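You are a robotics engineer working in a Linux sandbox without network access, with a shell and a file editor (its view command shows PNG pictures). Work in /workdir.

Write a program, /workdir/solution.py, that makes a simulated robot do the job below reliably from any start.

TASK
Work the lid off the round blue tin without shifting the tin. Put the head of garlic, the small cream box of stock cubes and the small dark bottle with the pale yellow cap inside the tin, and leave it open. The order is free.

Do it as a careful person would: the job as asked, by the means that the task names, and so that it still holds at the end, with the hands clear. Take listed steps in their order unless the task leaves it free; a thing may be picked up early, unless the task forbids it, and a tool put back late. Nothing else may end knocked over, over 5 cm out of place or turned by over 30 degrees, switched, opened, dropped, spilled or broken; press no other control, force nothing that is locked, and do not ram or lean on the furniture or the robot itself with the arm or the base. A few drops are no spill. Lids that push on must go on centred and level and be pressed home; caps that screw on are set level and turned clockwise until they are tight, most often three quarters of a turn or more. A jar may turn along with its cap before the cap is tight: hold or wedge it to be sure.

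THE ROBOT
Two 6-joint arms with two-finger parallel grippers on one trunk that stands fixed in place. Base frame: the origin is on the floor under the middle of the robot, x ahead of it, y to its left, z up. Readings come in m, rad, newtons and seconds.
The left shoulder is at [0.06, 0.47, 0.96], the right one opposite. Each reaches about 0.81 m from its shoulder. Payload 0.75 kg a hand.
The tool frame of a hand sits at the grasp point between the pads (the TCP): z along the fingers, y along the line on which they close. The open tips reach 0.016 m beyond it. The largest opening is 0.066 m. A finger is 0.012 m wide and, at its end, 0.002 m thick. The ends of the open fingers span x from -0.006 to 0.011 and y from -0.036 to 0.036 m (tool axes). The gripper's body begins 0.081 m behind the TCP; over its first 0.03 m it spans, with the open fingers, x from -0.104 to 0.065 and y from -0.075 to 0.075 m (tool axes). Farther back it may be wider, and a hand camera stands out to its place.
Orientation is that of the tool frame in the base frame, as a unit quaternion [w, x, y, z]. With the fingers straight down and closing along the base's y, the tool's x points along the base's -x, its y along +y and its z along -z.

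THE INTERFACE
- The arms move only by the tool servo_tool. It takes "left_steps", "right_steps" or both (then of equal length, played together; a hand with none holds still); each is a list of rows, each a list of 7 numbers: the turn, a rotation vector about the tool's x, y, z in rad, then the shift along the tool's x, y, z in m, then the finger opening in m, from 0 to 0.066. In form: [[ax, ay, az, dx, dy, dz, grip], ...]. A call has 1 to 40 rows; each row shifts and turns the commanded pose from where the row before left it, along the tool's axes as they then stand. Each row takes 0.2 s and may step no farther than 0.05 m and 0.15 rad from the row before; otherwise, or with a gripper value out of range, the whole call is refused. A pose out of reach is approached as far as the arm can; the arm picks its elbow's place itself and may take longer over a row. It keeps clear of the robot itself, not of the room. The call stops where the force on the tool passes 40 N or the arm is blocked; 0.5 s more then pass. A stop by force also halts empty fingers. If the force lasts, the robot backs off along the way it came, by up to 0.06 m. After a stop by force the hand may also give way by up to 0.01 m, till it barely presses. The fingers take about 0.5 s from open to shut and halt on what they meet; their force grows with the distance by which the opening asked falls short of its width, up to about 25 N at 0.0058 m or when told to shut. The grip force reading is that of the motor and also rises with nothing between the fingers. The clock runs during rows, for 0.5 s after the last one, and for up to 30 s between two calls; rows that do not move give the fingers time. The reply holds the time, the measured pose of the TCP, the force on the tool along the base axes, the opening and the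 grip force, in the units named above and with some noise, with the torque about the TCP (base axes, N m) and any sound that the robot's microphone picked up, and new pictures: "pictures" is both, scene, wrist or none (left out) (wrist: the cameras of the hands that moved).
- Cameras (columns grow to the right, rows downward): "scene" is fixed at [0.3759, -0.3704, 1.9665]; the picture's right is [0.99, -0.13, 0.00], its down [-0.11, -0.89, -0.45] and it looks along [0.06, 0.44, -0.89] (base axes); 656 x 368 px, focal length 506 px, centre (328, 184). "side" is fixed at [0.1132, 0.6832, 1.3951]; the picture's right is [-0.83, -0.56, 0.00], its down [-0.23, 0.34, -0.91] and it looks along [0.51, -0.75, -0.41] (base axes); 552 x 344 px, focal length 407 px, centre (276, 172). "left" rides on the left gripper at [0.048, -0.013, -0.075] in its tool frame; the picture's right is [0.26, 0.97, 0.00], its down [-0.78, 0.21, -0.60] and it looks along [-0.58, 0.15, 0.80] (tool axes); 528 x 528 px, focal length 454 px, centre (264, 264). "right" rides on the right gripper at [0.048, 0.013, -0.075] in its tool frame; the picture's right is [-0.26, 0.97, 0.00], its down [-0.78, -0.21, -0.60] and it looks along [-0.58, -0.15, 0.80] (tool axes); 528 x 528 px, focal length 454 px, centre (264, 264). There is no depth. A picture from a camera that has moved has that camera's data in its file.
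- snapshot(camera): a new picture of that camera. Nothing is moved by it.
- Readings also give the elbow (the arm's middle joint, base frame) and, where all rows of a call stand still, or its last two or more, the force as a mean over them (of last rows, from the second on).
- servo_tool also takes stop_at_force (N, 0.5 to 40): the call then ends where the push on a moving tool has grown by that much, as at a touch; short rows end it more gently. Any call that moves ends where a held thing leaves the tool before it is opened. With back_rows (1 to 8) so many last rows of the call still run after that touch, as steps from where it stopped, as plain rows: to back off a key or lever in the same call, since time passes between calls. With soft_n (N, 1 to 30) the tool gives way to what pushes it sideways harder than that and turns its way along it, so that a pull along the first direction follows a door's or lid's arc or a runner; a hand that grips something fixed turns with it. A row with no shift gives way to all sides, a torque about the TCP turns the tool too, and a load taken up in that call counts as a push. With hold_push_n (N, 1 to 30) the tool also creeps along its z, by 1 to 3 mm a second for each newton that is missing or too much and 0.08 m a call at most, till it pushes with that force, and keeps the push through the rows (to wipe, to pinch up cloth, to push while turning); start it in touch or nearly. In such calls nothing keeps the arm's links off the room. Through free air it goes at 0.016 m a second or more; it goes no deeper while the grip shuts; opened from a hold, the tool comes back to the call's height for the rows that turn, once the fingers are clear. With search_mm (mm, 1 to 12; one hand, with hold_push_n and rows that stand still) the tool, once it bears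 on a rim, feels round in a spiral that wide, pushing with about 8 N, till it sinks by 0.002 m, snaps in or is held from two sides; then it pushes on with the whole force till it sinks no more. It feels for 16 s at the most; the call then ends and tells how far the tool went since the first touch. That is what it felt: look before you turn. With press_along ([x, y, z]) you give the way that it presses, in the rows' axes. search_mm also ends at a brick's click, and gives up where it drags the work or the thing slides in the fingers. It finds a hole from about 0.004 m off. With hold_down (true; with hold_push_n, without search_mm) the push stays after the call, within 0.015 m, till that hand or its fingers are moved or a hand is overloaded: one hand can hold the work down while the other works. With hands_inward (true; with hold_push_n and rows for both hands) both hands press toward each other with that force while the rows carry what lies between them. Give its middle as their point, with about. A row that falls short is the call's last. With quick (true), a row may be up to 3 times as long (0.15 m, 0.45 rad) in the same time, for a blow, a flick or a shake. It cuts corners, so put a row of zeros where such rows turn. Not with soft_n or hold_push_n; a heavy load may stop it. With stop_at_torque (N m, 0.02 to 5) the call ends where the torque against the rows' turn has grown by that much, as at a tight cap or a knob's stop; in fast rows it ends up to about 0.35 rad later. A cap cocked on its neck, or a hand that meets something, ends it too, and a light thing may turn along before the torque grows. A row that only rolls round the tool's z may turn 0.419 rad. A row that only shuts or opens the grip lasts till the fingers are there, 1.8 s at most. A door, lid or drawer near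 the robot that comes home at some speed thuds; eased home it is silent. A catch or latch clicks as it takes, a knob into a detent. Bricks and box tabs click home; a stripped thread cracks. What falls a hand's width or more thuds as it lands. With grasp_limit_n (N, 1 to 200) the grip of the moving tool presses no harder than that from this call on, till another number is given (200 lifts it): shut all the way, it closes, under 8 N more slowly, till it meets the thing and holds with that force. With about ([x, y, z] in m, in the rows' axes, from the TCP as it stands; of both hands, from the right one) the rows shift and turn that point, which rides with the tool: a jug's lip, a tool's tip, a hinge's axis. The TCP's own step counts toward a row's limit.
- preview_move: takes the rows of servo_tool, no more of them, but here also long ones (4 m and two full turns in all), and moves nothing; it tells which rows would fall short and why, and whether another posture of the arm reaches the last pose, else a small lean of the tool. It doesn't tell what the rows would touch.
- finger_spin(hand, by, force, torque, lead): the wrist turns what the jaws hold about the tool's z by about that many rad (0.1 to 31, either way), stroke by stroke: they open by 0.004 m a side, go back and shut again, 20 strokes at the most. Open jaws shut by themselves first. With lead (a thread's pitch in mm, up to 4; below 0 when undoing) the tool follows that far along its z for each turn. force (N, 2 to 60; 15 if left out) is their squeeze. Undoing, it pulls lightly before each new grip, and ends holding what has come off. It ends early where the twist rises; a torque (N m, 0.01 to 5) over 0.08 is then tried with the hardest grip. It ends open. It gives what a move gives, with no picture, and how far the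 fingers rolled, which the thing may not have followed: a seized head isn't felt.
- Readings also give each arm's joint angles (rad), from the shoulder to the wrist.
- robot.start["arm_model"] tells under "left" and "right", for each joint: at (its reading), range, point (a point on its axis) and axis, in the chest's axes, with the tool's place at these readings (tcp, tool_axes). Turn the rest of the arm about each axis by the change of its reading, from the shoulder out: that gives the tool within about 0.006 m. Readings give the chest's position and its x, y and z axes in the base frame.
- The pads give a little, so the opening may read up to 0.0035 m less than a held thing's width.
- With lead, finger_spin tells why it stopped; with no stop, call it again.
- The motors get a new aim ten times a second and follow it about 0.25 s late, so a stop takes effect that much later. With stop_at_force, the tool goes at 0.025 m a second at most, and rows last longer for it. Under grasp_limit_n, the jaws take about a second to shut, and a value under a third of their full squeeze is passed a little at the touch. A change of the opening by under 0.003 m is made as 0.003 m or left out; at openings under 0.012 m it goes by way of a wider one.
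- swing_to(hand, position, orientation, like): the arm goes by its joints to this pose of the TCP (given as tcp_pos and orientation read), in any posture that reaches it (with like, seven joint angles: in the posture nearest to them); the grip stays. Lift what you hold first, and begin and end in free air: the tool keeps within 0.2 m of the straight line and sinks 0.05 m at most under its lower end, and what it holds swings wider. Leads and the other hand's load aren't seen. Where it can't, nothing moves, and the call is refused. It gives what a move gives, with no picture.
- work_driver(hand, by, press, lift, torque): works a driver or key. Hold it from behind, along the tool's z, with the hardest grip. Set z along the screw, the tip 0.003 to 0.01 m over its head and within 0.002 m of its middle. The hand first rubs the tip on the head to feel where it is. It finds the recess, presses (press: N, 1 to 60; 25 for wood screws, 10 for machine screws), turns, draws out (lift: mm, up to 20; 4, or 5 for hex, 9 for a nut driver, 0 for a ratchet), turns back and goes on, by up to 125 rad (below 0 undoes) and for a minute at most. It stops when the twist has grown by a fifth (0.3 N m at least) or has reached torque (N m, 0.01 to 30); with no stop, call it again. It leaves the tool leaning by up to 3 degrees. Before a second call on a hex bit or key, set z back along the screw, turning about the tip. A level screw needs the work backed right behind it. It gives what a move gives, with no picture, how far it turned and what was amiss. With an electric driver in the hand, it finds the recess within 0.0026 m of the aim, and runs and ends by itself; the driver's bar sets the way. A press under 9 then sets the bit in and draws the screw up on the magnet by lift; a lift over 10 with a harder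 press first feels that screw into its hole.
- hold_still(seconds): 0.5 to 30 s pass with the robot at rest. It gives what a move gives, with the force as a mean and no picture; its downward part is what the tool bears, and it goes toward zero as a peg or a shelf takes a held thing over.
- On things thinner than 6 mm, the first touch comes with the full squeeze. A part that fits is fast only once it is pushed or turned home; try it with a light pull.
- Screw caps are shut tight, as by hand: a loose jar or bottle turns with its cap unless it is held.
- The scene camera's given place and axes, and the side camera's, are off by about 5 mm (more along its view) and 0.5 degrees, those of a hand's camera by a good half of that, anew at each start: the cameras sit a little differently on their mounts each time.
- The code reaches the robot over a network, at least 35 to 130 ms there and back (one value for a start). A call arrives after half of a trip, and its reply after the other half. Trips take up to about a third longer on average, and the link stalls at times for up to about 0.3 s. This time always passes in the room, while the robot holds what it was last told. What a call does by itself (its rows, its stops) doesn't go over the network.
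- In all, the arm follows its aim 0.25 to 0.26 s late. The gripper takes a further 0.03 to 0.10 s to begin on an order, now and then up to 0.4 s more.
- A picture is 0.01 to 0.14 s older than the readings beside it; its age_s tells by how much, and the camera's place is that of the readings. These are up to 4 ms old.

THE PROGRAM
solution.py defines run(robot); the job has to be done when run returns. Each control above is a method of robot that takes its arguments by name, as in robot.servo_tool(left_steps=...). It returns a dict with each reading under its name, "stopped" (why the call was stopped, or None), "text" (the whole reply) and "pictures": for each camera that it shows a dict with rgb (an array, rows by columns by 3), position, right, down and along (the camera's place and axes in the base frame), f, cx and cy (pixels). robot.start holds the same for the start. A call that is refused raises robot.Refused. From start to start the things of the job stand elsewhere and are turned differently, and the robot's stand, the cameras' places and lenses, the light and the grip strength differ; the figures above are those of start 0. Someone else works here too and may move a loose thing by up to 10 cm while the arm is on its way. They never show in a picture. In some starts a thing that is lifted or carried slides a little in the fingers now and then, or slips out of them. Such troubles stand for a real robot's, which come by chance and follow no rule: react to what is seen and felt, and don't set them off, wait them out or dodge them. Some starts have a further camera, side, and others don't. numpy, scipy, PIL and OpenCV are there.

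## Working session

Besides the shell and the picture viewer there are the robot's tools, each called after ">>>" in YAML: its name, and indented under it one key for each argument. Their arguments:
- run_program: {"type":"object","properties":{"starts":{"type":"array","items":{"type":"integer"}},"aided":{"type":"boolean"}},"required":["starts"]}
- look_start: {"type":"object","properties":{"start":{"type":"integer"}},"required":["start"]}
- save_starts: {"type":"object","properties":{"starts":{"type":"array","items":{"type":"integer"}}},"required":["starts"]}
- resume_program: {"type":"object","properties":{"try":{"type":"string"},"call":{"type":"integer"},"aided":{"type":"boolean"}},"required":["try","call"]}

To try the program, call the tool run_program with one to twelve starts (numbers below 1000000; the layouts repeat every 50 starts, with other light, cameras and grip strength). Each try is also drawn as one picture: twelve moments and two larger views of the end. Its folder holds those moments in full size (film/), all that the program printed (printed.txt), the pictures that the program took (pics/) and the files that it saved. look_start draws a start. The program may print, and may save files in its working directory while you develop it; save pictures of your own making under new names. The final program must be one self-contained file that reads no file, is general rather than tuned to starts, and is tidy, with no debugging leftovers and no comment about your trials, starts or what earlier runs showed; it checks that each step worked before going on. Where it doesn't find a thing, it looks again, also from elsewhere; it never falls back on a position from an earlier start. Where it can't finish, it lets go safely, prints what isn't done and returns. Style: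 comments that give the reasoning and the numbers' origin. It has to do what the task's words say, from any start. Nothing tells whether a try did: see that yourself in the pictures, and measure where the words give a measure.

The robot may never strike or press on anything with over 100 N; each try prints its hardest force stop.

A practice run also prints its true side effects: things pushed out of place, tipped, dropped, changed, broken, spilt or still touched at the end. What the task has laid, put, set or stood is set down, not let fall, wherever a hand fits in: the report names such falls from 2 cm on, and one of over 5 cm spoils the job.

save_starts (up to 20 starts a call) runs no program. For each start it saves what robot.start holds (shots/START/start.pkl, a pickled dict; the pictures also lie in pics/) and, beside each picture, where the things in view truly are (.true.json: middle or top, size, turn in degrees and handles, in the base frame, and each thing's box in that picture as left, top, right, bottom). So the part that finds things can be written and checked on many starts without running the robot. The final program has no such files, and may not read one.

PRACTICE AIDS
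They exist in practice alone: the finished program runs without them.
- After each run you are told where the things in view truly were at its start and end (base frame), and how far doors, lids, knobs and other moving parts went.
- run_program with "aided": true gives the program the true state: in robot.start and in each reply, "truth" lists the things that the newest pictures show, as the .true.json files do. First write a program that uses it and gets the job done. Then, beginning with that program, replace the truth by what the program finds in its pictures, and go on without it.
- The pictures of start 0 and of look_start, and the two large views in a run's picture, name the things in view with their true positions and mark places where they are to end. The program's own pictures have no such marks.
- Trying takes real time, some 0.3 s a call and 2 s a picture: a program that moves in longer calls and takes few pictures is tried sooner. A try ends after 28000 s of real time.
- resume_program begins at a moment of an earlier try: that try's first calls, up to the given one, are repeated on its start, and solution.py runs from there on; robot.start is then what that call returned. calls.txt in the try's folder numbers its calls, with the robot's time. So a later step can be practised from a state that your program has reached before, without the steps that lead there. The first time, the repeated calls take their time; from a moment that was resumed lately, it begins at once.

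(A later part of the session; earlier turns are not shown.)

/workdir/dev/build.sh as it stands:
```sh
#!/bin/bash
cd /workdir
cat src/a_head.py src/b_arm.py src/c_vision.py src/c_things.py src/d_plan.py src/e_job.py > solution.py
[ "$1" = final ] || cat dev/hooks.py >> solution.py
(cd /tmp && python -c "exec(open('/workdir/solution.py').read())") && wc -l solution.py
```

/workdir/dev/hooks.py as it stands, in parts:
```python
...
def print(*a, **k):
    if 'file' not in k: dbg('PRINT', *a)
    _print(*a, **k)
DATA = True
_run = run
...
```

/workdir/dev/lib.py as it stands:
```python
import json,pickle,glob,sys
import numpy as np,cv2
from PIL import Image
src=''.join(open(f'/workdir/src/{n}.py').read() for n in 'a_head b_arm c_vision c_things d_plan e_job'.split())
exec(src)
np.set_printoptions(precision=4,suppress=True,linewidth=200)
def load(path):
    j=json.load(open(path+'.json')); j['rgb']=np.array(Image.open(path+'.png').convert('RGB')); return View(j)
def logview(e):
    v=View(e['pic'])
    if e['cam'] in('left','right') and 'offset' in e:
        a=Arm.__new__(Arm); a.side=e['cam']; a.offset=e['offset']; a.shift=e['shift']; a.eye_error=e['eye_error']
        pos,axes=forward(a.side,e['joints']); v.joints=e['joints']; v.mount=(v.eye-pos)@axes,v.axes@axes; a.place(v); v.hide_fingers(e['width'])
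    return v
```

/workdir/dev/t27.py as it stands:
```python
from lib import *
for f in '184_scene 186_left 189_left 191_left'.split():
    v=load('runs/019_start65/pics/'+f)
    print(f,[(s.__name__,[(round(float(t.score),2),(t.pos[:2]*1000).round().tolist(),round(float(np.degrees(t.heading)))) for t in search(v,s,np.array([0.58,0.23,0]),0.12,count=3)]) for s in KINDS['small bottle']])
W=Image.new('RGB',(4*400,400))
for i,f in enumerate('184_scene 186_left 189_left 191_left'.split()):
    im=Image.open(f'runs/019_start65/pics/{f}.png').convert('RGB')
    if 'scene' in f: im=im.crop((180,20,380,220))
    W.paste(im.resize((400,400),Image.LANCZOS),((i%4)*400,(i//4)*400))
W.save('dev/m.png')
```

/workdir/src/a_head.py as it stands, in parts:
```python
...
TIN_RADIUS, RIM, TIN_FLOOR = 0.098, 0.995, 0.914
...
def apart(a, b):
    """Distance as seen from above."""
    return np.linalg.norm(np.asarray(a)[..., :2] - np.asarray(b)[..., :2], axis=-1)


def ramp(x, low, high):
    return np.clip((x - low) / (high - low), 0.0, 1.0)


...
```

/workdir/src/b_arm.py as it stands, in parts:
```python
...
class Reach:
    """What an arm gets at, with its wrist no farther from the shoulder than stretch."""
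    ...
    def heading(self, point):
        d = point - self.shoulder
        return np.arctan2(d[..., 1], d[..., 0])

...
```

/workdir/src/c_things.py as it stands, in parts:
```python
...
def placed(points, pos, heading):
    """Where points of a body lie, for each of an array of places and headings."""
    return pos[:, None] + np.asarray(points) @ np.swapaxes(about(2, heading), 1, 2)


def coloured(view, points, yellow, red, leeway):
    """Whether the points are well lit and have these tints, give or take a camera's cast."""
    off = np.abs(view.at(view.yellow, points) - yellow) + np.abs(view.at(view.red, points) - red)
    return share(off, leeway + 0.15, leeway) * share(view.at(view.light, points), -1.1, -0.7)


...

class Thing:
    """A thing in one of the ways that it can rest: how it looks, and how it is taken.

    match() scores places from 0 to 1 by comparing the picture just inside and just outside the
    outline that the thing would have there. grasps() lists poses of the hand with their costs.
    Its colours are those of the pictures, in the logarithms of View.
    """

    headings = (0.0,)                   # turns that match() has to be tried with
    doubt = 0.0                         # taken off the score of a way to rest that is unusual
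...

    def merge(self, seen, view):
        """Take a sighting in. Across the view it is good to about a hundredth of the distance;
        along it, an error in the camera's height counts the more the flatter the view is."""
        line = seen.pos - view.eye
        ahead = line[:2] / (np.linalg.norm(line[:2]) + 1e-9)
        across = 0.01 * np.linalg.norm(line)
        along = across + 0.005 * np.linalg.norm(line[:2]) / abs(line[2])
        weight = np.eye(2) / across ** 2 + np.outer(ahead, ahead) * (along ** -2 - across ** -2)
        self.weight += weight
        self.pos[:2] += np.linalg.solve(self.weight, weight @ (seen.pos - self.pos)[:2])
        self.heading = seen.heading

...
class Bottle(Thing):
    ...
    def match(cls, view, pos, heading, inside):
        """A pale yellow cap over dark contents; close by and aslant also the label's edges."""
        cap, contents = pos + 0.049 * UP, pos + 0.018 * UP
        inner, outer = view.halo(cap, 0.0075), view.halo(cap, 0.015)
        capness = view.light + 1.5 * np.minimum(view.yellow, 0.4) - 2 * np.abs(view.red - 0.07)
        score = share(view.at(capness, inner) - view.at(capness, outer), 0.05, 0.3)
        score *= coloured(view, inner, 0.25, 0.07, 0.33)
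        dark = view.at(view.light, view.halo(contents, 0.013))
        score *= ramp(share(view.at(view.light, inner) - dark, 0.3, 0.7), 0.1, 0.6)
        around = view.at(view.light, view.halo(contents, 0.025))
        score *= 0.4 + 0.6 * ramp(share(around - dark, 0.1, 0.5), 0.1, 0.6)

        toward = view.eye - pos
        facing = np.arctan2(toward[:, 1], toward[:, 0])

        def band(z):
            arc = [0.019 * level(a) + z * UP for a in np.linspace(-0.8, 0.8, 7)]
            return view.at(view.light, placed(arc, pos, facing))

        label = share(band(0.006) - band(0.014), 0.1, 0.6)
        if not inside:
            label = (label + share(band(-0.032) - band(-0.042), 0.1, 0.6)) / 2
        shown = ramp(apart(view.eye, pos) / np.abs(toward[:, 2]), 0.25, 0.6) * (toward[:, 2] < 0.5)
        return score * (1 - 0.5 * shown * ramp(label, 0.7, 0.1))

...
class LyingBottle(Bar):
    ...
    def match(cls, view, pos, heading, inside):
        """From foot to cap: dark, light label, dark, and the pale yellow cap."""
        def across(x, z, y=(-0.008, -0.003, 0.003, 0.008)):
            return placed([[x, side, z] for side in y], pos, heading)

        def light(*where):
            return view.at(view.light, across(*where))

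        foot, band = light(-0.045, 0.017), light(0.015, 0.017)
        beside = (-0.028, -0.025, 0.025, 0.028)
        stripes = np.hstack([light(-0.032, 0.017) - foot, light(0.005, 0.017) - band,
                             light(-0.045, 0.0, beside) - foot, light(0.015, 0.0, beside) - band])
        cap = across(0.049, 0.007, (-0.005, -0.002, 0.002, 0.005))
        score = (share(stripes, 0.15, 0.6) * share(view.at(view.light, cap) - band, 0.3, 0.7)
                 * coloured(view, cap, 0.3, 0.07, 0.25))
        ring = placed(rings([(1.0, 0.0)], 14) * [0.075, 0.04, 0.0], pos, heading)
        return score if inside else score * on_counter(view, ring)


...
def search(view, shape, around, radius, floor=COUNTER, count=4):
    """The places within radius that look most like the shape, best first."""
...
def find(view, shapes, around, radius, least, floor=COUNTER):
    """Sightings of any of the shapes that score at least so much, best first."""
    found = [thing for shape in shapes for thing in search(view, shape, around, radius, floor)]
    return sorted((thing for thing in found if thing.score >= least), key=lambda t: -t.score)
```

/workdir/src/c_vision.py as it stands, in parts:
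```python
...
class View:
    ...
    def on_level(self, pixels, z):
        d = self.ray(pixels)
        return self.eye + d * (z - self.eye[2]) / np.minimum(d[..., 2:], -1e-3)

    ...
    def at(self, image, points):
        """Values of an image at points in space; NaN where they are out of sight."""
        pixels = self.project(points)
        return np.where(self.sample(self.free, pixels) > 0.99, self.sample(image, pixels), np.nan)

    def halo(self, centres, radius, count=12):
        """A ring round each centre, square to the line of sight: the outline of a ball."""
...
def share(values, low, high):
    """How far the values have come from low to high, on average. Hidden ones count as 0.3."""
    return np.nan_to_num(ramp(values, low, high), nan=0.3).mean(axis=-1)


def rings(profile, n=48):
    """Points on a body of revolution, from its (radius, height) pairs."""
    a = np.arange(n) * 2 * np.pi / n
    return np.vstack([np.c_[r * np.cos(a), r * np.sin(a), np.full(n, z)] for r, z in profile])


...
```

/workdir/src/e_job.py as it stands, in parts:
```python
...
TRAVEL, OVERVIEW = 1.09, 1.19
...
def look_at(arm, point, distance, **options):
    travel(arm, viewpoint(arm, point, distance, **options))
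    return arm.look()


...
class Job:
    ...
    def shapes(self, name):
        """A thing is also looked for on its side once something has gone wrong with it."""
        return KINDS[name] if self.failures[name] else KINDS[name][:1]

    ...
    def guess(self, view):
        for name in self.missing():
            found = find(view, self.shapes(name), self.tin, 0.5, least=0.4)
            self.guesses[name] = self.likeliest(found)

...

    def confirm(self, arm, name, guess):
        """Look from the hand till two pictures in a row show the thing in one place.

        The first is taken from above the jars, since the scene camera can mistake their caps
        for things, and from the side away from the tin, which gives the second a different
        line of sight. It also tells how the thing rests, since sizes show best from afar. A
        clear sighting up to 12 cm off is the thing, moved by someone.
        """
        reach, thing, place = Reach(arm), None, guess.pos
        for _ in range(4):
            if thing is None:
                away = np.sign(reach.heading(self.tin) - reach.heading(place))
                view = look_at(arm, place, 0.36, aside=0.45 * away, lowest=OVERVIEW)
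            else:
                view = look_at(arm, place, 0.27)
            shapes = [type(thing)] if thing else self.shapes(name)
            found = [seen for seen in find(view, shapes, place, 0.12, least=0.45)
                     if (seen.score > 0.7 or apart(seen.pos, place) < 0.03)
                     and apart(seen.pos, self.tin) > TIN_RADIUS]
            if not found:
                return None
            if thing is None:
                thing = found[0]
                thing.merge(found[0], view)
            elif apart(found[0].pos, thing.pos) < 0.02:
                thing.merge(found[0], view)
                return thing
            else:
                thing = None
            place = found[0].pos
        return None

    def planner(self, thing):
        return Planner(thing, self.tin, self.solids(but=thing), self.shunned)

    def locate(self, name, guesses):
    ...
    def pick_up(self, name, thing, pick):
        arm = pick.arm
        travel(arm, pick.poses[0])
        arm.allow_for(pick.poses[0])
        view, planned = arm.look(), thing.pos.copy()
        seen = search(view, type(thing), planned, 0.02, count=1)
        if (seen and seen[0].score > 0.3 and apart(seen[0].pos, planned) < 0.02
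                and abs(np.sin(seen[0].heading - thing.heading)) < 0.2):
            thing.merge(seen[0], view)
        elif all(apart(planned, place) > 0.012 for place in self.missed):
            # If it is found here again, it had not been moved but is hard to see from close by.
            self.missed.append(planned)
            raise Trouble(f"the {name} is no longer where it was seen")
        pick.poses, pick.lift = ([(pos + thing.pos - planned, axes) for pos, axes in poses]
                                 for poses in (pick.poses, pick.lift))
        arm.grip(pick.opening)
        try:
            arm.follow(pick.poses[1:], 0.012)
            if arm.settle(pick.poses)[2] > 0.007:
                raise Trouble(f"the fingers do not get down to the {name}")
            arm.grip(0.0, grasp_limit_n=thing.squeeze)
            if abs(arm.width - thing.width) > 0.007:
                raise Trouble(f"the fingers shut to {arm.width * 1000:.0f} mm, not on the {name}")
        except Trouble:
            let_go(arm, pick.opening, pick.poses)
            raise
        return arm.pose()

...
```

View /workdir/dev/m.png

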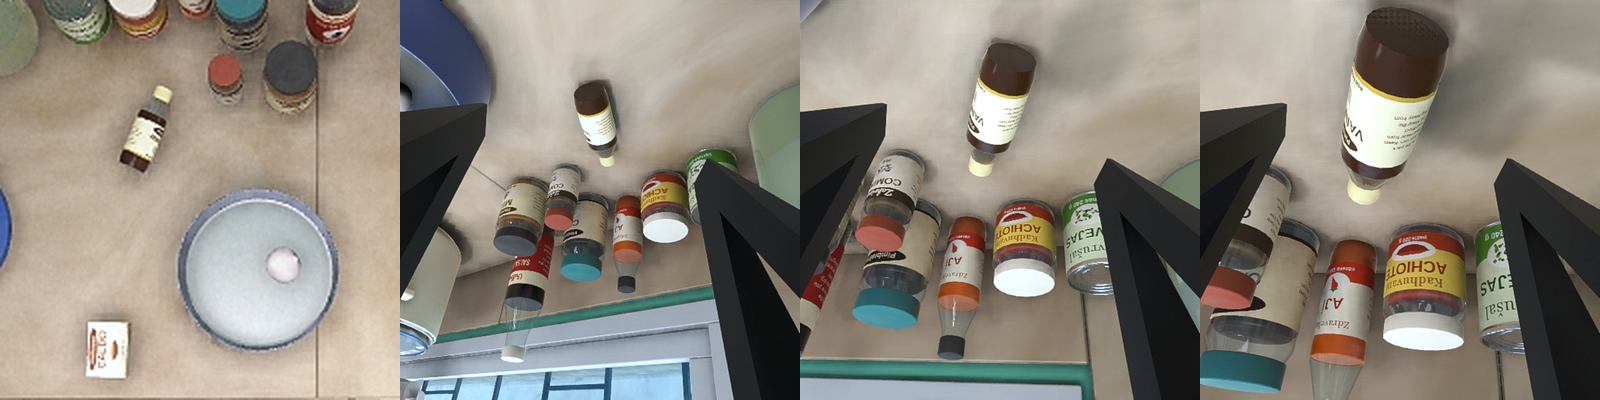

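```bash
cd /workdir; python - <<'E'
def sub(f,a,b):
    s=open(f).read(); assert s.count(a)==1,(f,a,s.count(a)); open(f,'w').write(s.replace(a,b))
T='src/c_things.py'; J='src/e_job.py'
sub(T,'''class Thing:
''','''def pale_cap(view, centres):
    """Whether there is a blob of the cap's size that is a lighter yellow than all round it."""
    inner, outer = view.halo(centres, 0.0075), view.halo(centres, 0.015)
    paleness = view.light + 1.5 * np.minimum(view.yellow, 0.4) - 2 * np.abs(view.red - 0.07)
    return (share(view.at(paleness, inner) - view.at(paleness, outer), 0.05, 0.3)
            * coloured(view, inner, 0.25, 0.07, 0.33))


class Thing:
''')
sub(T,'''        inner, outer = view.halo(cap, 0.0075), view.halo(cap, 0.015)
        capness = view.light + 1.5 * np.minimum(view.yellow, 0.4) - 2 * np.abs(view.red - 0.07)
        score = share(view.at(capness, inner) - view.at(capness, outer), 0.05, 0.3)
        score *= coloured(view, inner, 0.25, 0.07, 0.33)
        dark = view.at(view.light, view.halo(contents, 0.013))
        score *= ramp(share(view.at(view.light, inner) - dark, 0.3, 0.7), 0.1, 0.6)
''','''        pale, dark = (view.at(view.light, view.halo(*ring)) for ring in ((cap, 0.0075), (contents, 0.013)))
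        score = pale_cap(view, cap) * ramp(share(pale - dark, 0.3, 0.7), 0.1, 0.6)
''')
s=open(T).read(); a=s.index('        foot, band = light(-0.045, 0.017)'); b=s.index('        ring = placed(rings([(1.0')
open(T,'w').write(s[:a]+'''        foot, band = light(-0.045, 0.017), light(0.015, 0.017)
        beside = (-0.028, -0.025, 0.025, 0.028)
        stripes = np.stack([light(-0.032, 0.017) - foot, light(0.005, 0.017) - band,
                            light(-0.045, 0.0, beside) - foot, light(0.015, 0.0, beside) - band])
        stripes = share(stripes, 0.15, 0.6)
        cap = pale_cap(view, placed([[0.049, 0.0, 0.0]], pos, heading)[:, 0])
        score = (0.7 * stripes.mean(axis=0) + 0.3 * stripes.min(axis=0)) * ramp(cap, 0.1, 0.7)
'''+s[b:])
s=open(J).read(); a=s.index('    def confirm('); b=s.index('    def planner(')
open(J,'w').write(s[:a]+'''    def confirm(self, arm, name, guess):
        """The thing as two pictures from the hand agree on it, or None.

        The first is taken from above the jars, since the scene camera can mistake their caps
        for things, and from the side away from the tin, which gives the second a different
        line of sight. A clear sighting up to 12 cm off is the thing, moved by someone.
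        """
        def sightings(view):
            return [seen for seen in find(view, self.shapes(name), place, 0.12, least=0.45)
                    if (seen.score > 0.7 or apart(seen.pos, place) < 0.03)
                    and apart(seen.pos, self.tin) > TIN_RADIUS]

        def merit(seen):
            return seen.score + 0.1 * (type(seen) is type(guess))

        reach, place = Reach(arm), guess.pos
        for _ in range(2):
            away = np.sign(reach.heading(self.tin) - reach.heading(place))
            far = look_at(arm, place, 0.36, aside=0.45 * away, lowest=OVERVIEW)
            firsts = sightings(far)
            if not firsts:
                return None
            place = max(firsts, key=merit).pos
            near = look_at(arm, place, 0.27)
            seconds = sightings(near)
            pairs = [(a, b) for a in firsts for b in seconds if a.agrees(b)]
            if pairs:
                thing, second = max(pairs, key=lambda pair: merit(pair[0]) + pair[1].score)
                thing.merge(thing, far)
                thing.merge(second, near)
                return thing
            place = seconds[0].pos if seconds else place
        return None

'''+s[b:])
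sub(T,'''    def merge(self, seen, view):
''','''    def agrees(self, seen):
        """Whether a sighting has this shape, place and turn, as far as sightings are exact."""
        period = len(self.headings) * np.pi / 12
        twist = (seen.heading - self.heading + period / 2) % period - period / 2
        return type(seen) is type(self) and apart(seen.pos, self.pos) < 0.02 and abs(twist) < 0.2

    def merge(self, seen, view):
''')
sub(J,'''        if (seen and seen[0].score > 0.3 and apart(seen[0].pos, planned) < 0.02
                and abs(np.sin(seen[0].heading - thing.heading)) < 0.2):
''','''        if seen and seen[0].score > 0.3 and thing.agrees(seen[0]):
''')
E
python dev/t27.py; cat > dev/t28.py <<'E'
from lib import *
import collections
best=collections.defaultdict(list)
for f in sorted(glob.glob('runs/01[78]*/log.pkl')):
    L=pickle.load(open(f,'rb'))
    for i,e in enumerate(L):
        o=e['T'].get('bottle of vanilla essence')
        if not o or o['foot_top_z'][0]>0.9115 or o['tilt']>5 or 'bring' not in e['tag'] or 'put_in' in e['tag']: continue
        v=logview(e); c=np.array(o['centre'])
        if e['cam']!='scene' and (apart(v.on_level([264,170],0.96),c)>0.12 or 'pick_up' in e['tag']): continue
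        if e['cam']=='scene' and i>12: continue
        u=search(v,Bottle,c,0.03,count=1); l=search(v,LyingBottle,c,0.12 if e['cam']!='scene' else .4,count=2)
        print(f.split('/')[1],i,e['cam'],round(float(u[0].score),2) if u else 0,[(round(float(t.score),2),round(float(apart(t.pos,c)*1000)),round(np.degrees(t.heading))) for t in l])
E
python dev/t28.py
```

```text
184_scene [('Bottle', []), ('LyingBottle', [(0.85, [620.0, 227.0], 337), (0.09, [556.0, 228.0], 22), (0.07, [615.0, 199.0], 11)])]
186_left [('Bottle', [(0.34, [554.0, 286.0], 0), (0.33, [693.0, 226.0], 0), (0.22, [670.0, 193.0], 0)]), ('LyingBottle', [(0.85, [610.0, 242.0], 335), (0.61, [642.0, 175.0], 78), (0.36, [672.0, 167.0], 329)])]
189_left [('Bottle', [(0.37, [671.0, 169.0], 0), (0.37, [691.0, 199.0], 0), (0.34, [679.0, 291.0], 0)]), ('LyingBottle', [(0.85, [621.0, 232.0], 337), (0.42, [653.0, 234.0], 187), (0.15, [654.0, 275.0], 243)])]
191_left [('Bottle', [(0.22, [662.0, 275.0], 0), (0.2, [549.0, 241.0], 0), (0.16, [667.0, 235.0], 0)]), ('LyingBottle', [(0.85, [622.0, 226.0], 337), (0.25, [620.0, 144.0], 1), (0.21, [659.0, 213.0], 154)])]
017_start0 33 left 0.93 [(0.46, 53, 75), (0.26, 86, 250)]
017_start0 34 left 0.96 [(0.31, 93, 39), (0.31, 54, 295)]
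017_start11 11 scene 0.85 [(0.11, 150, 197), (0.07, 159, 33)]
017_start11 32 left 0.82 [(0.38, 7, 303), (0.29, 97, 301)]
017_start11 33 left 1.0 [(0.32, 9, 329), (0.28, 54, 329)]
017_start12 11 scene 1.0 [(0.2, 13, 28), (0.08, 253, 195)]
017_start12 32 left 0.63 [(0.2, 71, 120), (0.16, 46, 317)]
017_start12 33 left 0.91 [(0.38, 43, -3), (0.35, 48, 326)]
017_start14 11 scene 1.0 [(0.21, 327, 25), (0.18, 7, 13)]
017_start2 11 scene 0.96 [(0.2, 17, 298), (0.19, 125, 15)]
017_start2 28 left 1.0 [(0.6, 113, 22), (0.47, 81, 343)]
017_start2 29 left 0.95 [(0.36, 97, 330), (0.34, 58, -9)]
017_start2 32 left 1.0 [(0.6, 112, 22), (0.49, 82, 344)]
017_start2 33 left 0.95 [(0.43, 34, 60), (0.31, 95, 331)]
017_start3 18 left 1.0 [(0.27, 64, 210), (0.23, 84, 136)]
017_start3 33 left 0.93 [(0.24, 41, 118), (0.21, 103, 90)]
017_start3 34 left 0.94 [(0.32, 62, 207), (0.27, 52, 331)]
017_start7 11 scene 1.0 [(0.46, 134, 291), (0.45, 172, 244)]
017_start8 11 scene 0.99 [(0.19, 27, 16)]
017_start8 28 left 0.98 [(0.29, 32, 169), (0.26, 81, 27)]
017_start8 29 left 0.91 [(0.61, 100, 280), (0.34, 70, 341)]
017_start8 32 left 0.98 [(0.31, 32, 168), (0.29, 81, 27)]
017_start8 33 left 0.87 [(0.32, 70, 342), (0.17, 101, 267)]
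017_start8 34 left 1.0 [(0.29, 33, 168), (0.26, 100, 251)]
017_start8 35 left 0.89 [(0.47, 96, 287), (0.35, 70, 344)]
018_start13 11 scene 1.0 [(0.2, 14, 88), (0.18, 293, 349)]
018_start13 32 left 0.99 [(0.32, 43, 144), (0.2, 56, 318)]
018_start13 33 left 1.0 [(0.39, 51, -3), (0.33, 94, 77)]
018_start14 11 scene 1.0 [(0.21, 327, 25), (0.17, 7, 12)]
018_start14 32 left 0.95 [(0.39, 38, 109), (0.35, 107, 89)]
018_start14 33 left 0.98 [(0.55, 10, 312), (0.32, 52, 339)]
018_start14 36 left 0.75 [(0.39, 107, 90), (0.37, 100, 253)]
018_start14 37 left 1.0 [(0.44, 10, 313), (0.31, 102, 87)]
018_start17 11 scene 0.91 [(0.29, 204, 103), (0.29, 238, 144)]
018_start17 28 left 0.67 [(0.42, 119, 213), (0.19, 47, 260)]
018_start17 29 left 0.98 [(0.56, 17, 351), (0.55, 44, 167)]
018_start4 11 scene 1.0 [(0.19, 17, 77), (0.18, 162, 285)]
018_start4 28 left 1.0 [(0.46, 59, 149), (0.29, 83, 282)]
018_start4 29 left 1.0 [(0.31, 52, 336), (0.28, 82, 308)]
018_start7 11 scene 1.0 [(0.46, 134, 290), (0.44, 173, 244)]
018_start7 32 left 1.0 [(0.38, 118, 13), (0.22, 29, 169)]
018_start7 33 left 1.0 [(0.69, 36, 184), (0.46, 101, 253)]
018_start8 11 scene 1.0 [(0.19, 27, 16)]
018_start8 28 left 1.0 [(0.41, 32, 171), (0.25, 81, 27)]
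018_start8 29 left 0.93 [(0.38, 96, 291), (0.34, 70, 344)]
```

```bash
cd /workdir; sed -i 's/^DATA = True/DATA = False/' dev/hooks.py; dev/build.sh
```

```text
1665 solution.py
```

>>> run_program:
  starts: [65,66,100,102,103,108,110,111,112,114]
  aided: true

```text
start 65: the program ran to its end; ended at 238 s after 155 calls; force stops 0; side effects: none; picture: runs/020_start65/film.png
truly, at the start (base frame, m): biscuit tin middle [0.44, 0.08, 0.952], turned -90.0 degrees; bottle of vanilla essence middle [0.564, 0.249, 0.965], turned -37.0 degrees; head of garlic middle [0.397, -0.17, 0.933], turned -140.0 degrees; box of stock cubes middle [0.329, 0.235, 0.935], turned -3.0 degrees; lid middle [0.44, 0.08, 0.998], turned -90.0 degrees; rice cooker lever middle [0.483, -0.312, 0.974], slid to -0.0 (shut 0.0, open 0.016); rice cooker lid middle [0.64, -0.29, 1.135], turned -90.0 degrees; rice cooker pot middle [0.64, -0.29, 1.033], turned -90.0 degrees; rice cooker middle [0.634, -0.291, 1.005], turned -82.0 degrees
truly, at the end (base frame, m): biscuit tin middle [0.441, 0.078, 0.952], turned -90.0 degrees; bottle of vanilla essence middle [0.497, 0.081, 0.969], turned -39.0 degrees; head of garlic middle [0.454, 0.036, 0.937], turned -158.0 degrees; box of stock cubes middle [0.422, 0.121, 0.939], turned -67.0 degrees; lid middle [0.497, 0.513, 0.93], turned -42.0 degrees; rice cooker lever middle [0.483, -0.312, 0.974], slid to -0.0 (shut 0.0, open 0.016); rice cooker lid middle [0.64, -0.29, 1.135], turned -90.0 degrees
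truly, parts that move: rice cooker lever slides from 0 (shut) to 16 (open) mm: -0 at the start, -0 to -0 on the way, -0 at the end; second counter drawer slides from 0 (shut) to 370 (open) mm: 0 at the start, 0 to 0 on the way, 0 at the end; third counter drawer slides from 0 (shut) to 370 (open) mm: 0 at the start, 0 to 0 on the way, 0 at the end; fourth counter drawer slides from 0 (shut) to 370 (open) mm: 0 at the start, 0 to 0 on the way, 0 at the end
Trouble with the head of garlic: the head of garlic is no longer where it was seen.
Done.

start 66: the program ran to its end; ended at 253 s after 162 calls; force stops 0; side effects: none; picture: runs/020_start66/film.png
truly, at the start (base frame, m): biscuit tin middle [0.44, 0.03, 0.952], turned -90.0 degrees; bottle of vanilla essence middle [0.621, 0.131, 0.965], turned -1.0 degrees; head of garlic middle [0.37, -0.197, 0.933], turned -2.0 degrees; box of stock cubes middle [0.515, 0.28, 0.935], turned -30.0 degrees; lid middle [0.44, 0.03, 0.998], turned -90.0 degrees; rice cooker lever middle [0.483, -0.362, 0.974], slid to -0.0 (shut 0.0, open 0.016); rice cooker lid middle [0.64, -0.34, 1.135], turned -90.0 degrees; rice cooker pot middle [0.64, -0.34, 1.033], turned -90.0 degrees; rice cooker middle [0.634, -0.341, 1.005], turned -82.0 degrees
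truly, at the end (base frame, m): biscuit tin middle [0.442, 0.027, 0.952], turned -90.0 degrees; bottle of vanilla essence middle [0.499, 0.031, 0.969], turned -5.0 degrees; head of garlic middle [0.421, 0.011, 0.936], turned -21.0 degrees; box of stock cubes middle [0.428, 0.065, 0.939], turned -54.0 degrees; lid middle [0.5, 0.526, 0.93], turned -33.0 degrees; rice cooker lever middle [0.483, -0.362, 0.974], slid to -0.0 (shut 0.0, open 0.016); rice cooker lid middle [0.64, -0.34, 1.135], turned -90.0 degrees
truly, parts that move: rice cooker lever slides from 0 (shut) to 16 (open) mm: -0 at the start, -0 to -0 on the way, -0 at the end; third counter drawer slides from 0 (shut) to 370 (open) mm: 0 at the start, 0 to 0 on the way, 0 at the end; fourth counter drawer slides from 0 (shut) to 370 (open) mm: 0 at the start, 0 to 0 on the way, 0 at the end
Trouble with the head of garlic: the head of garlic is no longer where it was seen.
Done.

start 100: the program ran to its end; ended at 337 s after 196 calls; force stops 0; side effects: none; picture: runs/020_start100/film.png
truly, at the start (base frame, m): biscuit tin middle [0.49, 0.03, 0.952], turned -90.0 degrees; bottle of vanilla essence middle [0.748, 0.17, 0.965], turned 18.0 degrees; head of garlic middle [0.371, -0.126, 0.933], turned 113.0 degrees; box of stock cubes middle [0.407, 0.257, 0.935], turned -114.0 degrees; rice cooker lever middle [0.533, -0.362, 0.974], slid to -0.0 (shut 0.0, open 0.016); lid middle [0.49, 0.03, 0.998], turned -90.0 degrees; rice cooker lid middle [0.69, -0.34, 1.135], turned -90.0 degrees; rice cooker pot middle [0.69, -0.34, 1.033], turned -90.0 degrees; rice cooker middle [0.684, -0.341, 1.005], turned -82.0 degrees
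truly, at the end (base frame, m): biscuit tin middle [0.492, 0.03, 0.952], turned -90.0 degrees; bottle of vanilla essence middle [0.545, 0.045, 0.969], turned 32.0 degrees; head of garlic middle [0.522, 0.001, 0.937], turned 119.0 degrees; box of stock cubes middle [0.478, 0.059, 0.939], turned 113.0 degrees; rice cooker lever middle [0.533, -0.362, 0.974], slid to -0.0 (shut 0.0, open 0.016); lid middle [0.551, 0.496, 0.93], turned -43.0 degrees
truly, parts that move: rice cooker lever slides from 0 (shut) to 16 (open) mm: -0 at the start, -0 to -0 on the way, -0 at the end; third counter drawer slides from 0 (shut) to 370 (open) mm: 0 at the start, 0 to 0 on the way, 0 at the end; second counter drawer slides from 0 (shut) to 370 (open) mm: 0 at the start, 0 to 0 on the way, 0 at the end; fourth counter drawer slides from 0 (shut) to 370 (open) mm: 0 at the start, 0 to 0 on the way, 0 at the end
Trouble with the box of stock cubes: the left arm stopped: stopped in row 7 (left hand): the held thing left the tool.
Trouble with the small bottle: the left arm stopped: stopped in row 6 (left hand): the held thing left the tool.
Trouble with the small bottle: the small bottle is no longer where it was seen.
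Done.

start 102: the program ran to its end; ended at 237 s after 155 calls; force stops 0; side effects: none; picture: runs/020_start102/film.png
truly, at the start (base frame, m): biscuit tin middle [0.44, -0.12, 0.952], turned -90.0 degrees; bottle of vanilla essence middle [0.672, 0.048, 0.965], turned -104.0 degrees; head of garlic middle [0.32, -0.269, 0.933], turned 56.0 degrees; box of stock cubes middle [0.349, 0.181, 0.935], turned -135.0 degrees; lid middle [0.44, -0.12, 0.998], turned -90.0 degrees; rice cooker lever middle [0.483, -0.512, 0.974], slid to -0.0 (shut 0.0, open 0.016); jar of honey middle [0.68, -0.16, 0.962], turned -75.0 degrees
truly, at the end (base frame, m): biscuit tin middle [0.438, -0.117, 0.952], turned -90.0 degrees; bottle of vanilla essence middle [0.486, -0.132, 0.969], turned -120.0 degrees; head of garlic middle [0.425, -0.146, 0.937], turned 78.0 degrees; box of stock cubes middle [0.446, -0.066, 0.939], turned -112.0 degrees; rice cooker lever middle [0.483, -0.512, 0.974], slid to -0.0 (shut 0.0, open 0.016); lid middle [0.425, 0.416, 0.93], turned -50.0 degrees; rice cooker lid middle [0.64, -0.49, 1.135], turned -90.0 degrees; rice cooker pot middle [0.64, -0.49, 1.033], turned -90.0 degrees; rice cooker middle [0.634, -0.491, 1.005], turned -82.0 degrees
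truly, parts that move: rice cooker lever slides from 0 (shut) to 16 (open) mm: -0 at the start, -0 to -0 on the way, -0 at the end; third counter drawer slides from 0 (shut) to 370 (open) mm: 0 at the start, 0 to 0 on the way, 0 at the end; second counter drawer slides from 0 (shut) to 370 (open) mm: 0 at the start, 0 to 0 on the way, 0 at the end; first counter drawer slides from 0 (shut) to 370 (open) mm: 0 at the start, 0 to 0 on the way, 0 at the end
Done.

start 103: the program ran to its end; ended at 219 s after 149 calls; force stops 0; side effects: none; picture: runs/020_start103/film.png
truly, at the start (base frame, m): biscuit tin middle [0.49, -0.07, 0.952], turned -90.0 degrees; bottle of vanilla essence middle [0.659, 0.102, 0.965], turned 124.0 degrees; head of garlic middle [0.371, -0.268, 0.933], turned -132.0 degrees; box of stock cubes middle [0.587, 0.183, 0.935], turned 137.0 degrees; lid middle [0.49, -0.07, 0.998], turned -90.0 degrees
truly, at the end (base frame, m): biscuit tin middle [0.489, -0.068, 0.952], turned -91.0 degrees; bottle of vanilla essence middle [0.536, -0.07, 0.969], turned 126.0 degrees; head of garlic middle [0.475, -0.103, 0.937], turned -109.0 degrees; box of stock cubes middle [0.469, -0.042, 0.939], turned 127.0 degrees; rice cooker lever middle [0.533, -0.462, 0.974], slid to -0.0 (shut 0.0, open 0.016); lid middle [0.55, 0.451, 0.93], turned -51.0 degrees; rice cooker lid middle [0.69, -0.44, 1.135], turned -90.0 degrees
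truly, parts that move: rice cooker lever slides from 0 (shut) to 16 (open) mm: -0 at the start, -0 to -0 on the way, -0 at the end; third counter drawer slides from 0 (shut) to 370 (open) mm: 0 at the start, 0 to 0 on the way, 0 at the end
Done.

start 108: the program ran to its end; ended at 234 s after 153 calls; force stops 0; side effects: head of garlic was let fall 2 cm into its place; picture: runs/020_start108/film.png
truly, at the start (base frame, m): biscuit tin middle [0.54, -0.02, 0.952], turned -90.0 degrees; bottle of vanilla essence middle [0.724, 0.185, 0.965], turned -46.0 degrees; head of garlic middle [0.517, -0.21, 0.933], turned -176.0 degrees; box of stock cubes middle [0.583, 0.179, 0.935], turned 124.0 degrees; rice cooker lever middle [0.583, -0.412, 0.974], slid to -0.0 (shut 0.0, open 0.016); rice cooker lid middle [0.74, -0.39, 1.135], turned -90.0 degrees
truly, at the end (base frame, m): biscuit tin middle [0.539, -0.022, 0.952], turned -90.0 degrees; bottle of vanilla essence middle [0.589, -0.036, 0.969], turned -54.0 degrees; head of garlic middle [0.519, -0.053, 0.936], turned -63.0 degrees; box of stock cubes middle [0.517, 0.006, 0.939], turned 135.0 degrees; rice cooker lever middle [0.584, -0.412, 0.974], slid to -0.0 (shut 0.0, open 0.016); lid middle [0.606, 0.438, 0.93], turned -47.0 degrees
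truly, parts that move: rice cooker lever slides from 0 (shut) to 16 (open) mm: -0 at the start, -0 to -0 on the way, -0 at the end; third counter drawer slides from 0 (shut) to 370 (open) mm: 0 at the start, 0 to 0 on the way, 0 at the end; second counter drawer slides from 0 (shut) to 370 (open) mm: 0 at the start, 0 to 0 on the way, 0 at the end
Trouble with the head of garlic: the head of garlic is no longer where it was seen.
Done.

start 110: the program ran to its end; ended at 261 s after 169 calls; force stops 0; side effects: none; picture: runs/020_start110/film.png
truly, at the start (base frame, m): biscuit tin middle [0.49, -0.07, 0.952], turned -90.0 degrees; bottle of vanilla essence middle [0.673, 0.055, 0.965], turned -91.0 degrees; head of garlic middle [0.362, -0.237, 0.933], turned 173.0 degrees; box of stock cubes middle [0.495, 0.258, 0.935], turned 98.0 degrees; lid middle [0.49, -0.07, 0.998], turned -90.0 degrees
truly, at the end (base frame, m): biscuit tin middle [0.489, -0.07, 0.952], turned -90.0 degrees; bottle of vanilla essence middle [0.535, -0.084, 0.969], turned -92.0 degrees; head of garlic middle [0.462, -0.118, 0.936], turned 152.0 degrees; box of stock cubes middle [0.469, -0.044, 0.939], turned 129.0 degrees; rice cooker lever middle [0.533, -0.462, 0.974], slid to -0.0 (shut 0.0, open 0.016); lid middle [0.541, 0.468, 0.93], turned -53.0 degrees; rice cooker lid middle [0.69, -0.44, 1.135], turned -90.0 degrees
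truly, parts that move: rice cooker lever slides from 0 (shut) to 16 (open) mm: -0 at the start, -0 to -0 on the way, -0 at the end; third counter drawer slides from 0 (shut) to 370 (open) mm: 0 at the start, 0 to 0 on the way, 0 at the end
Trouble with the head of garlic: the fingers shut to 0 mm, not on the head of garlic.
Trouble with the small bottle: the left arm stopped: stopped in row 6 (left hand): the held thing left the tool.
Done.

start 111: the program ran to its end; ended at 260 s after 169 calls; force stops 0; side effects: none; picture: runs/020_start111/film.png
truly, at the start (base frame, m): biscuit tin middle [0.44, -0.02, 0.952], turned -90.0 degrees; bottle of vanilla essence middle [0.58, 0.045, 0.965], turned 30.0 degrees; head of garlic middle [0.317, -0.218, 0.933], turned -178.0 degrees; box of stock cubes middle [0.434, 0.112, 0.935], turned 179.0 degrees; lid middle [0.44, -0.02, 0.998], turned -90.0 degrees; rice cooker lever middle [0.483, -0.412, 0.974], slid to -0.0 (shut 0.0, open 0.016)
truly, at the end (base frame, m): biscuit tin middle [0.456, -0.037, 0.952], turned -90.0 degrees; bottle of vanilla essence middle [0.508, -0.052, 0.969], turned 54.0 degrees; head of garlic middle [0.419, -0.071, 0.937], turned 168.0 degrees; box of stock cubes middle [0.444, -0.016, 0.939], turned 129.0 degrees; rice cooker lever middle [0.483, -0.412, 0.974], slid to -0.0 (shut 0.0, open 0.016); lid middle [0.521, 0.344, 0.929], turned -52.0 degrees; rice cooker lid middle [0.64, -0.39, 1.135], turned -90.0 degrees; rice cooker pot middle [0.64, -0.39, 1.033], turned -90.0 degrees; rice cooker middle [0.634, -0.391, 1.005], turned -82.0 degrees
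truly, parts that move: rice cooker lever slides from 0 (shut) to 16 (open) mm: -0 at the start, -0 to -0 on the way, -0 at the end; third counter drawer slides from 0 (shut) to 370 (open) mm: 0 at the start, 0 to 0 on the way, 0 at the end
Trouble with the lid: the left arm stopped: stopped in row 7 (left hand): the held thing left the tool.
Done.

start 112: the program ran to its end; ended at 306 s after 191 calls; force stops 0; side effects: none; picture: runs/020_start112/film.png
truly, at the start (base frame, m): biscuit tin middle [0.49, -0.02, 0.952], turned -90.0 degrees; bottle of vanilla essence middle [0.635, 0.167, 0.965], turned -96.0 degrees; head of garlic middle [0.407, -0.273, 0.933], turned 102.0 degrees; box of stock cubes middle [0.512, 0.271, 0.935], turned -152.0 degrees; rice cooker lever middle [0.533, -0.412, 0.974], slid to -0.0 (shut 0.0, open 0.016); lid middle [0.49, -0.02, 0.998], turned -90.0 degrees; rice cooker lid middle [0.69, -0.39, 1.135], turned -90.0 degrees; rice cooker pot middle [0.69, -0.39, 1.033], turned -90.0 degrees; rice cooker middle [0.684, -0.391, 1.005], turned -82.0 degrees
truly, at the end (base frame, m): biscuit tin middle [0.484, -0.053, 0.952], turned -89.0 degrees; bottle of vanilla essence middle [0.532, -0.056, 0.969], turned -105.0 degrees; head of garlic middle [0.472, -0.092, 0.937], turned 146.0 degrees; box of stock cubes middle [0.472, -0.025, 0.939], turned 117.0 degrees; lid middle [0.461, 0.477, 0.929], turned -47.0 degrees; rice cooker lever middle [0.533, -0.412, 0.974], slid to -0.0 (shut 0.0, open 0.016); rice cooker lid middle [0.69, -0.39, 1.135], turned -90.0 degrees
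truly, parts that move: rice cooker lever slides from 0 (shut) to 16 (open) mm: -0 at the start, -0 to -0 on the way, -0 at the end; third counter drawer slides from 0 (shut) to 370 (open) mm: 0 at the start, 0 to 0 on the way, 0 at the end; second counter drawer slides from 0 (shut) to 370 (open) mm: 0 at the start, 0 to 0 on the way, 0 at the end
Trouble with the lid: the fingers did not shut on the knob.
Trouble with the lid: the fingers did not shut on the knob.
Trouble with the box of stock cubes: the box of stock cubes is no longer where it was seen.
Done.

start 114: the program ran to its end; ended at 233 s after 158 calls; force stops 0; side effects: none; picture: runs/020_start114/film.png
truly, at the start (base frame, m): biscuit tin middle [0.44, -0.02, 0.952], turned -90.0 degrees; bottle of vanilla essence middle [0.667, 0.101, 0.965], turned -84.0 degrees; head of garlic middle [0.382, -0.221, 0.933], turned -27.0 degrees; box of stock cubes middle [0.498, 0.196, 0.935], turned 147.0 degrees; lid middle [0.44, -0.02, 0.998], turned -90.0 degrees; rice cooker lever middle [0.483, -0.412, 0.974], slid to -0.0 (shut 0.0, open 0.016)
truly, at the end (base frame, m): biscuit tin middle [0.438, -0.022, 0.952], turned -90.0 degrees; bottle of vanilla essence middle [0.503, -0.025, 0.969], turned -80.0 degrees; head of garlic middle [0.418, -0.063, 0.937], turned -34.0 degrees; box of stock cubes middle [0.43, 0.01, 0.939], turned 117.0 degrees; rice cooker lever middle [0.483, -0.412, 0.974], slid to -0.0 (shut 0.0, open 0.016); lid middle [0.513, 0.455, 0.93], turned -38.0 degrees; rice cooker lid middle [0.64, -0.39, 1.135], turned -90.0 degrees; rice cooker pot middle [0.64, -0.39, 1.033], turned -90.0 degrees; rice cooker middle [0.634, -0.391, 1.005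], turned -82.0 degrees
truly, parts that move: rice cooker lever slides from 0 (shut) to 16 (open) mm: -0 at the start, -0 to -0 on the way, -0 at the end; third counter drawer slides from 0 (shut) to 370 (open) mm: 0 at the start, 0 to 0 on the way, 0 at the end; second counter drawer slides from 0 (shut) to 370 (open) mm: 0 at the start, 0 to 0 on the way, 0 at the end; fourth counter drawer slides from 0 (shut) to 370 (open) mm: 0 at the start, 0 to 0 on the way, 0 at the end
Trouble with the head of garlic: the head of garlic is no longer where it was seen.
Done.
```

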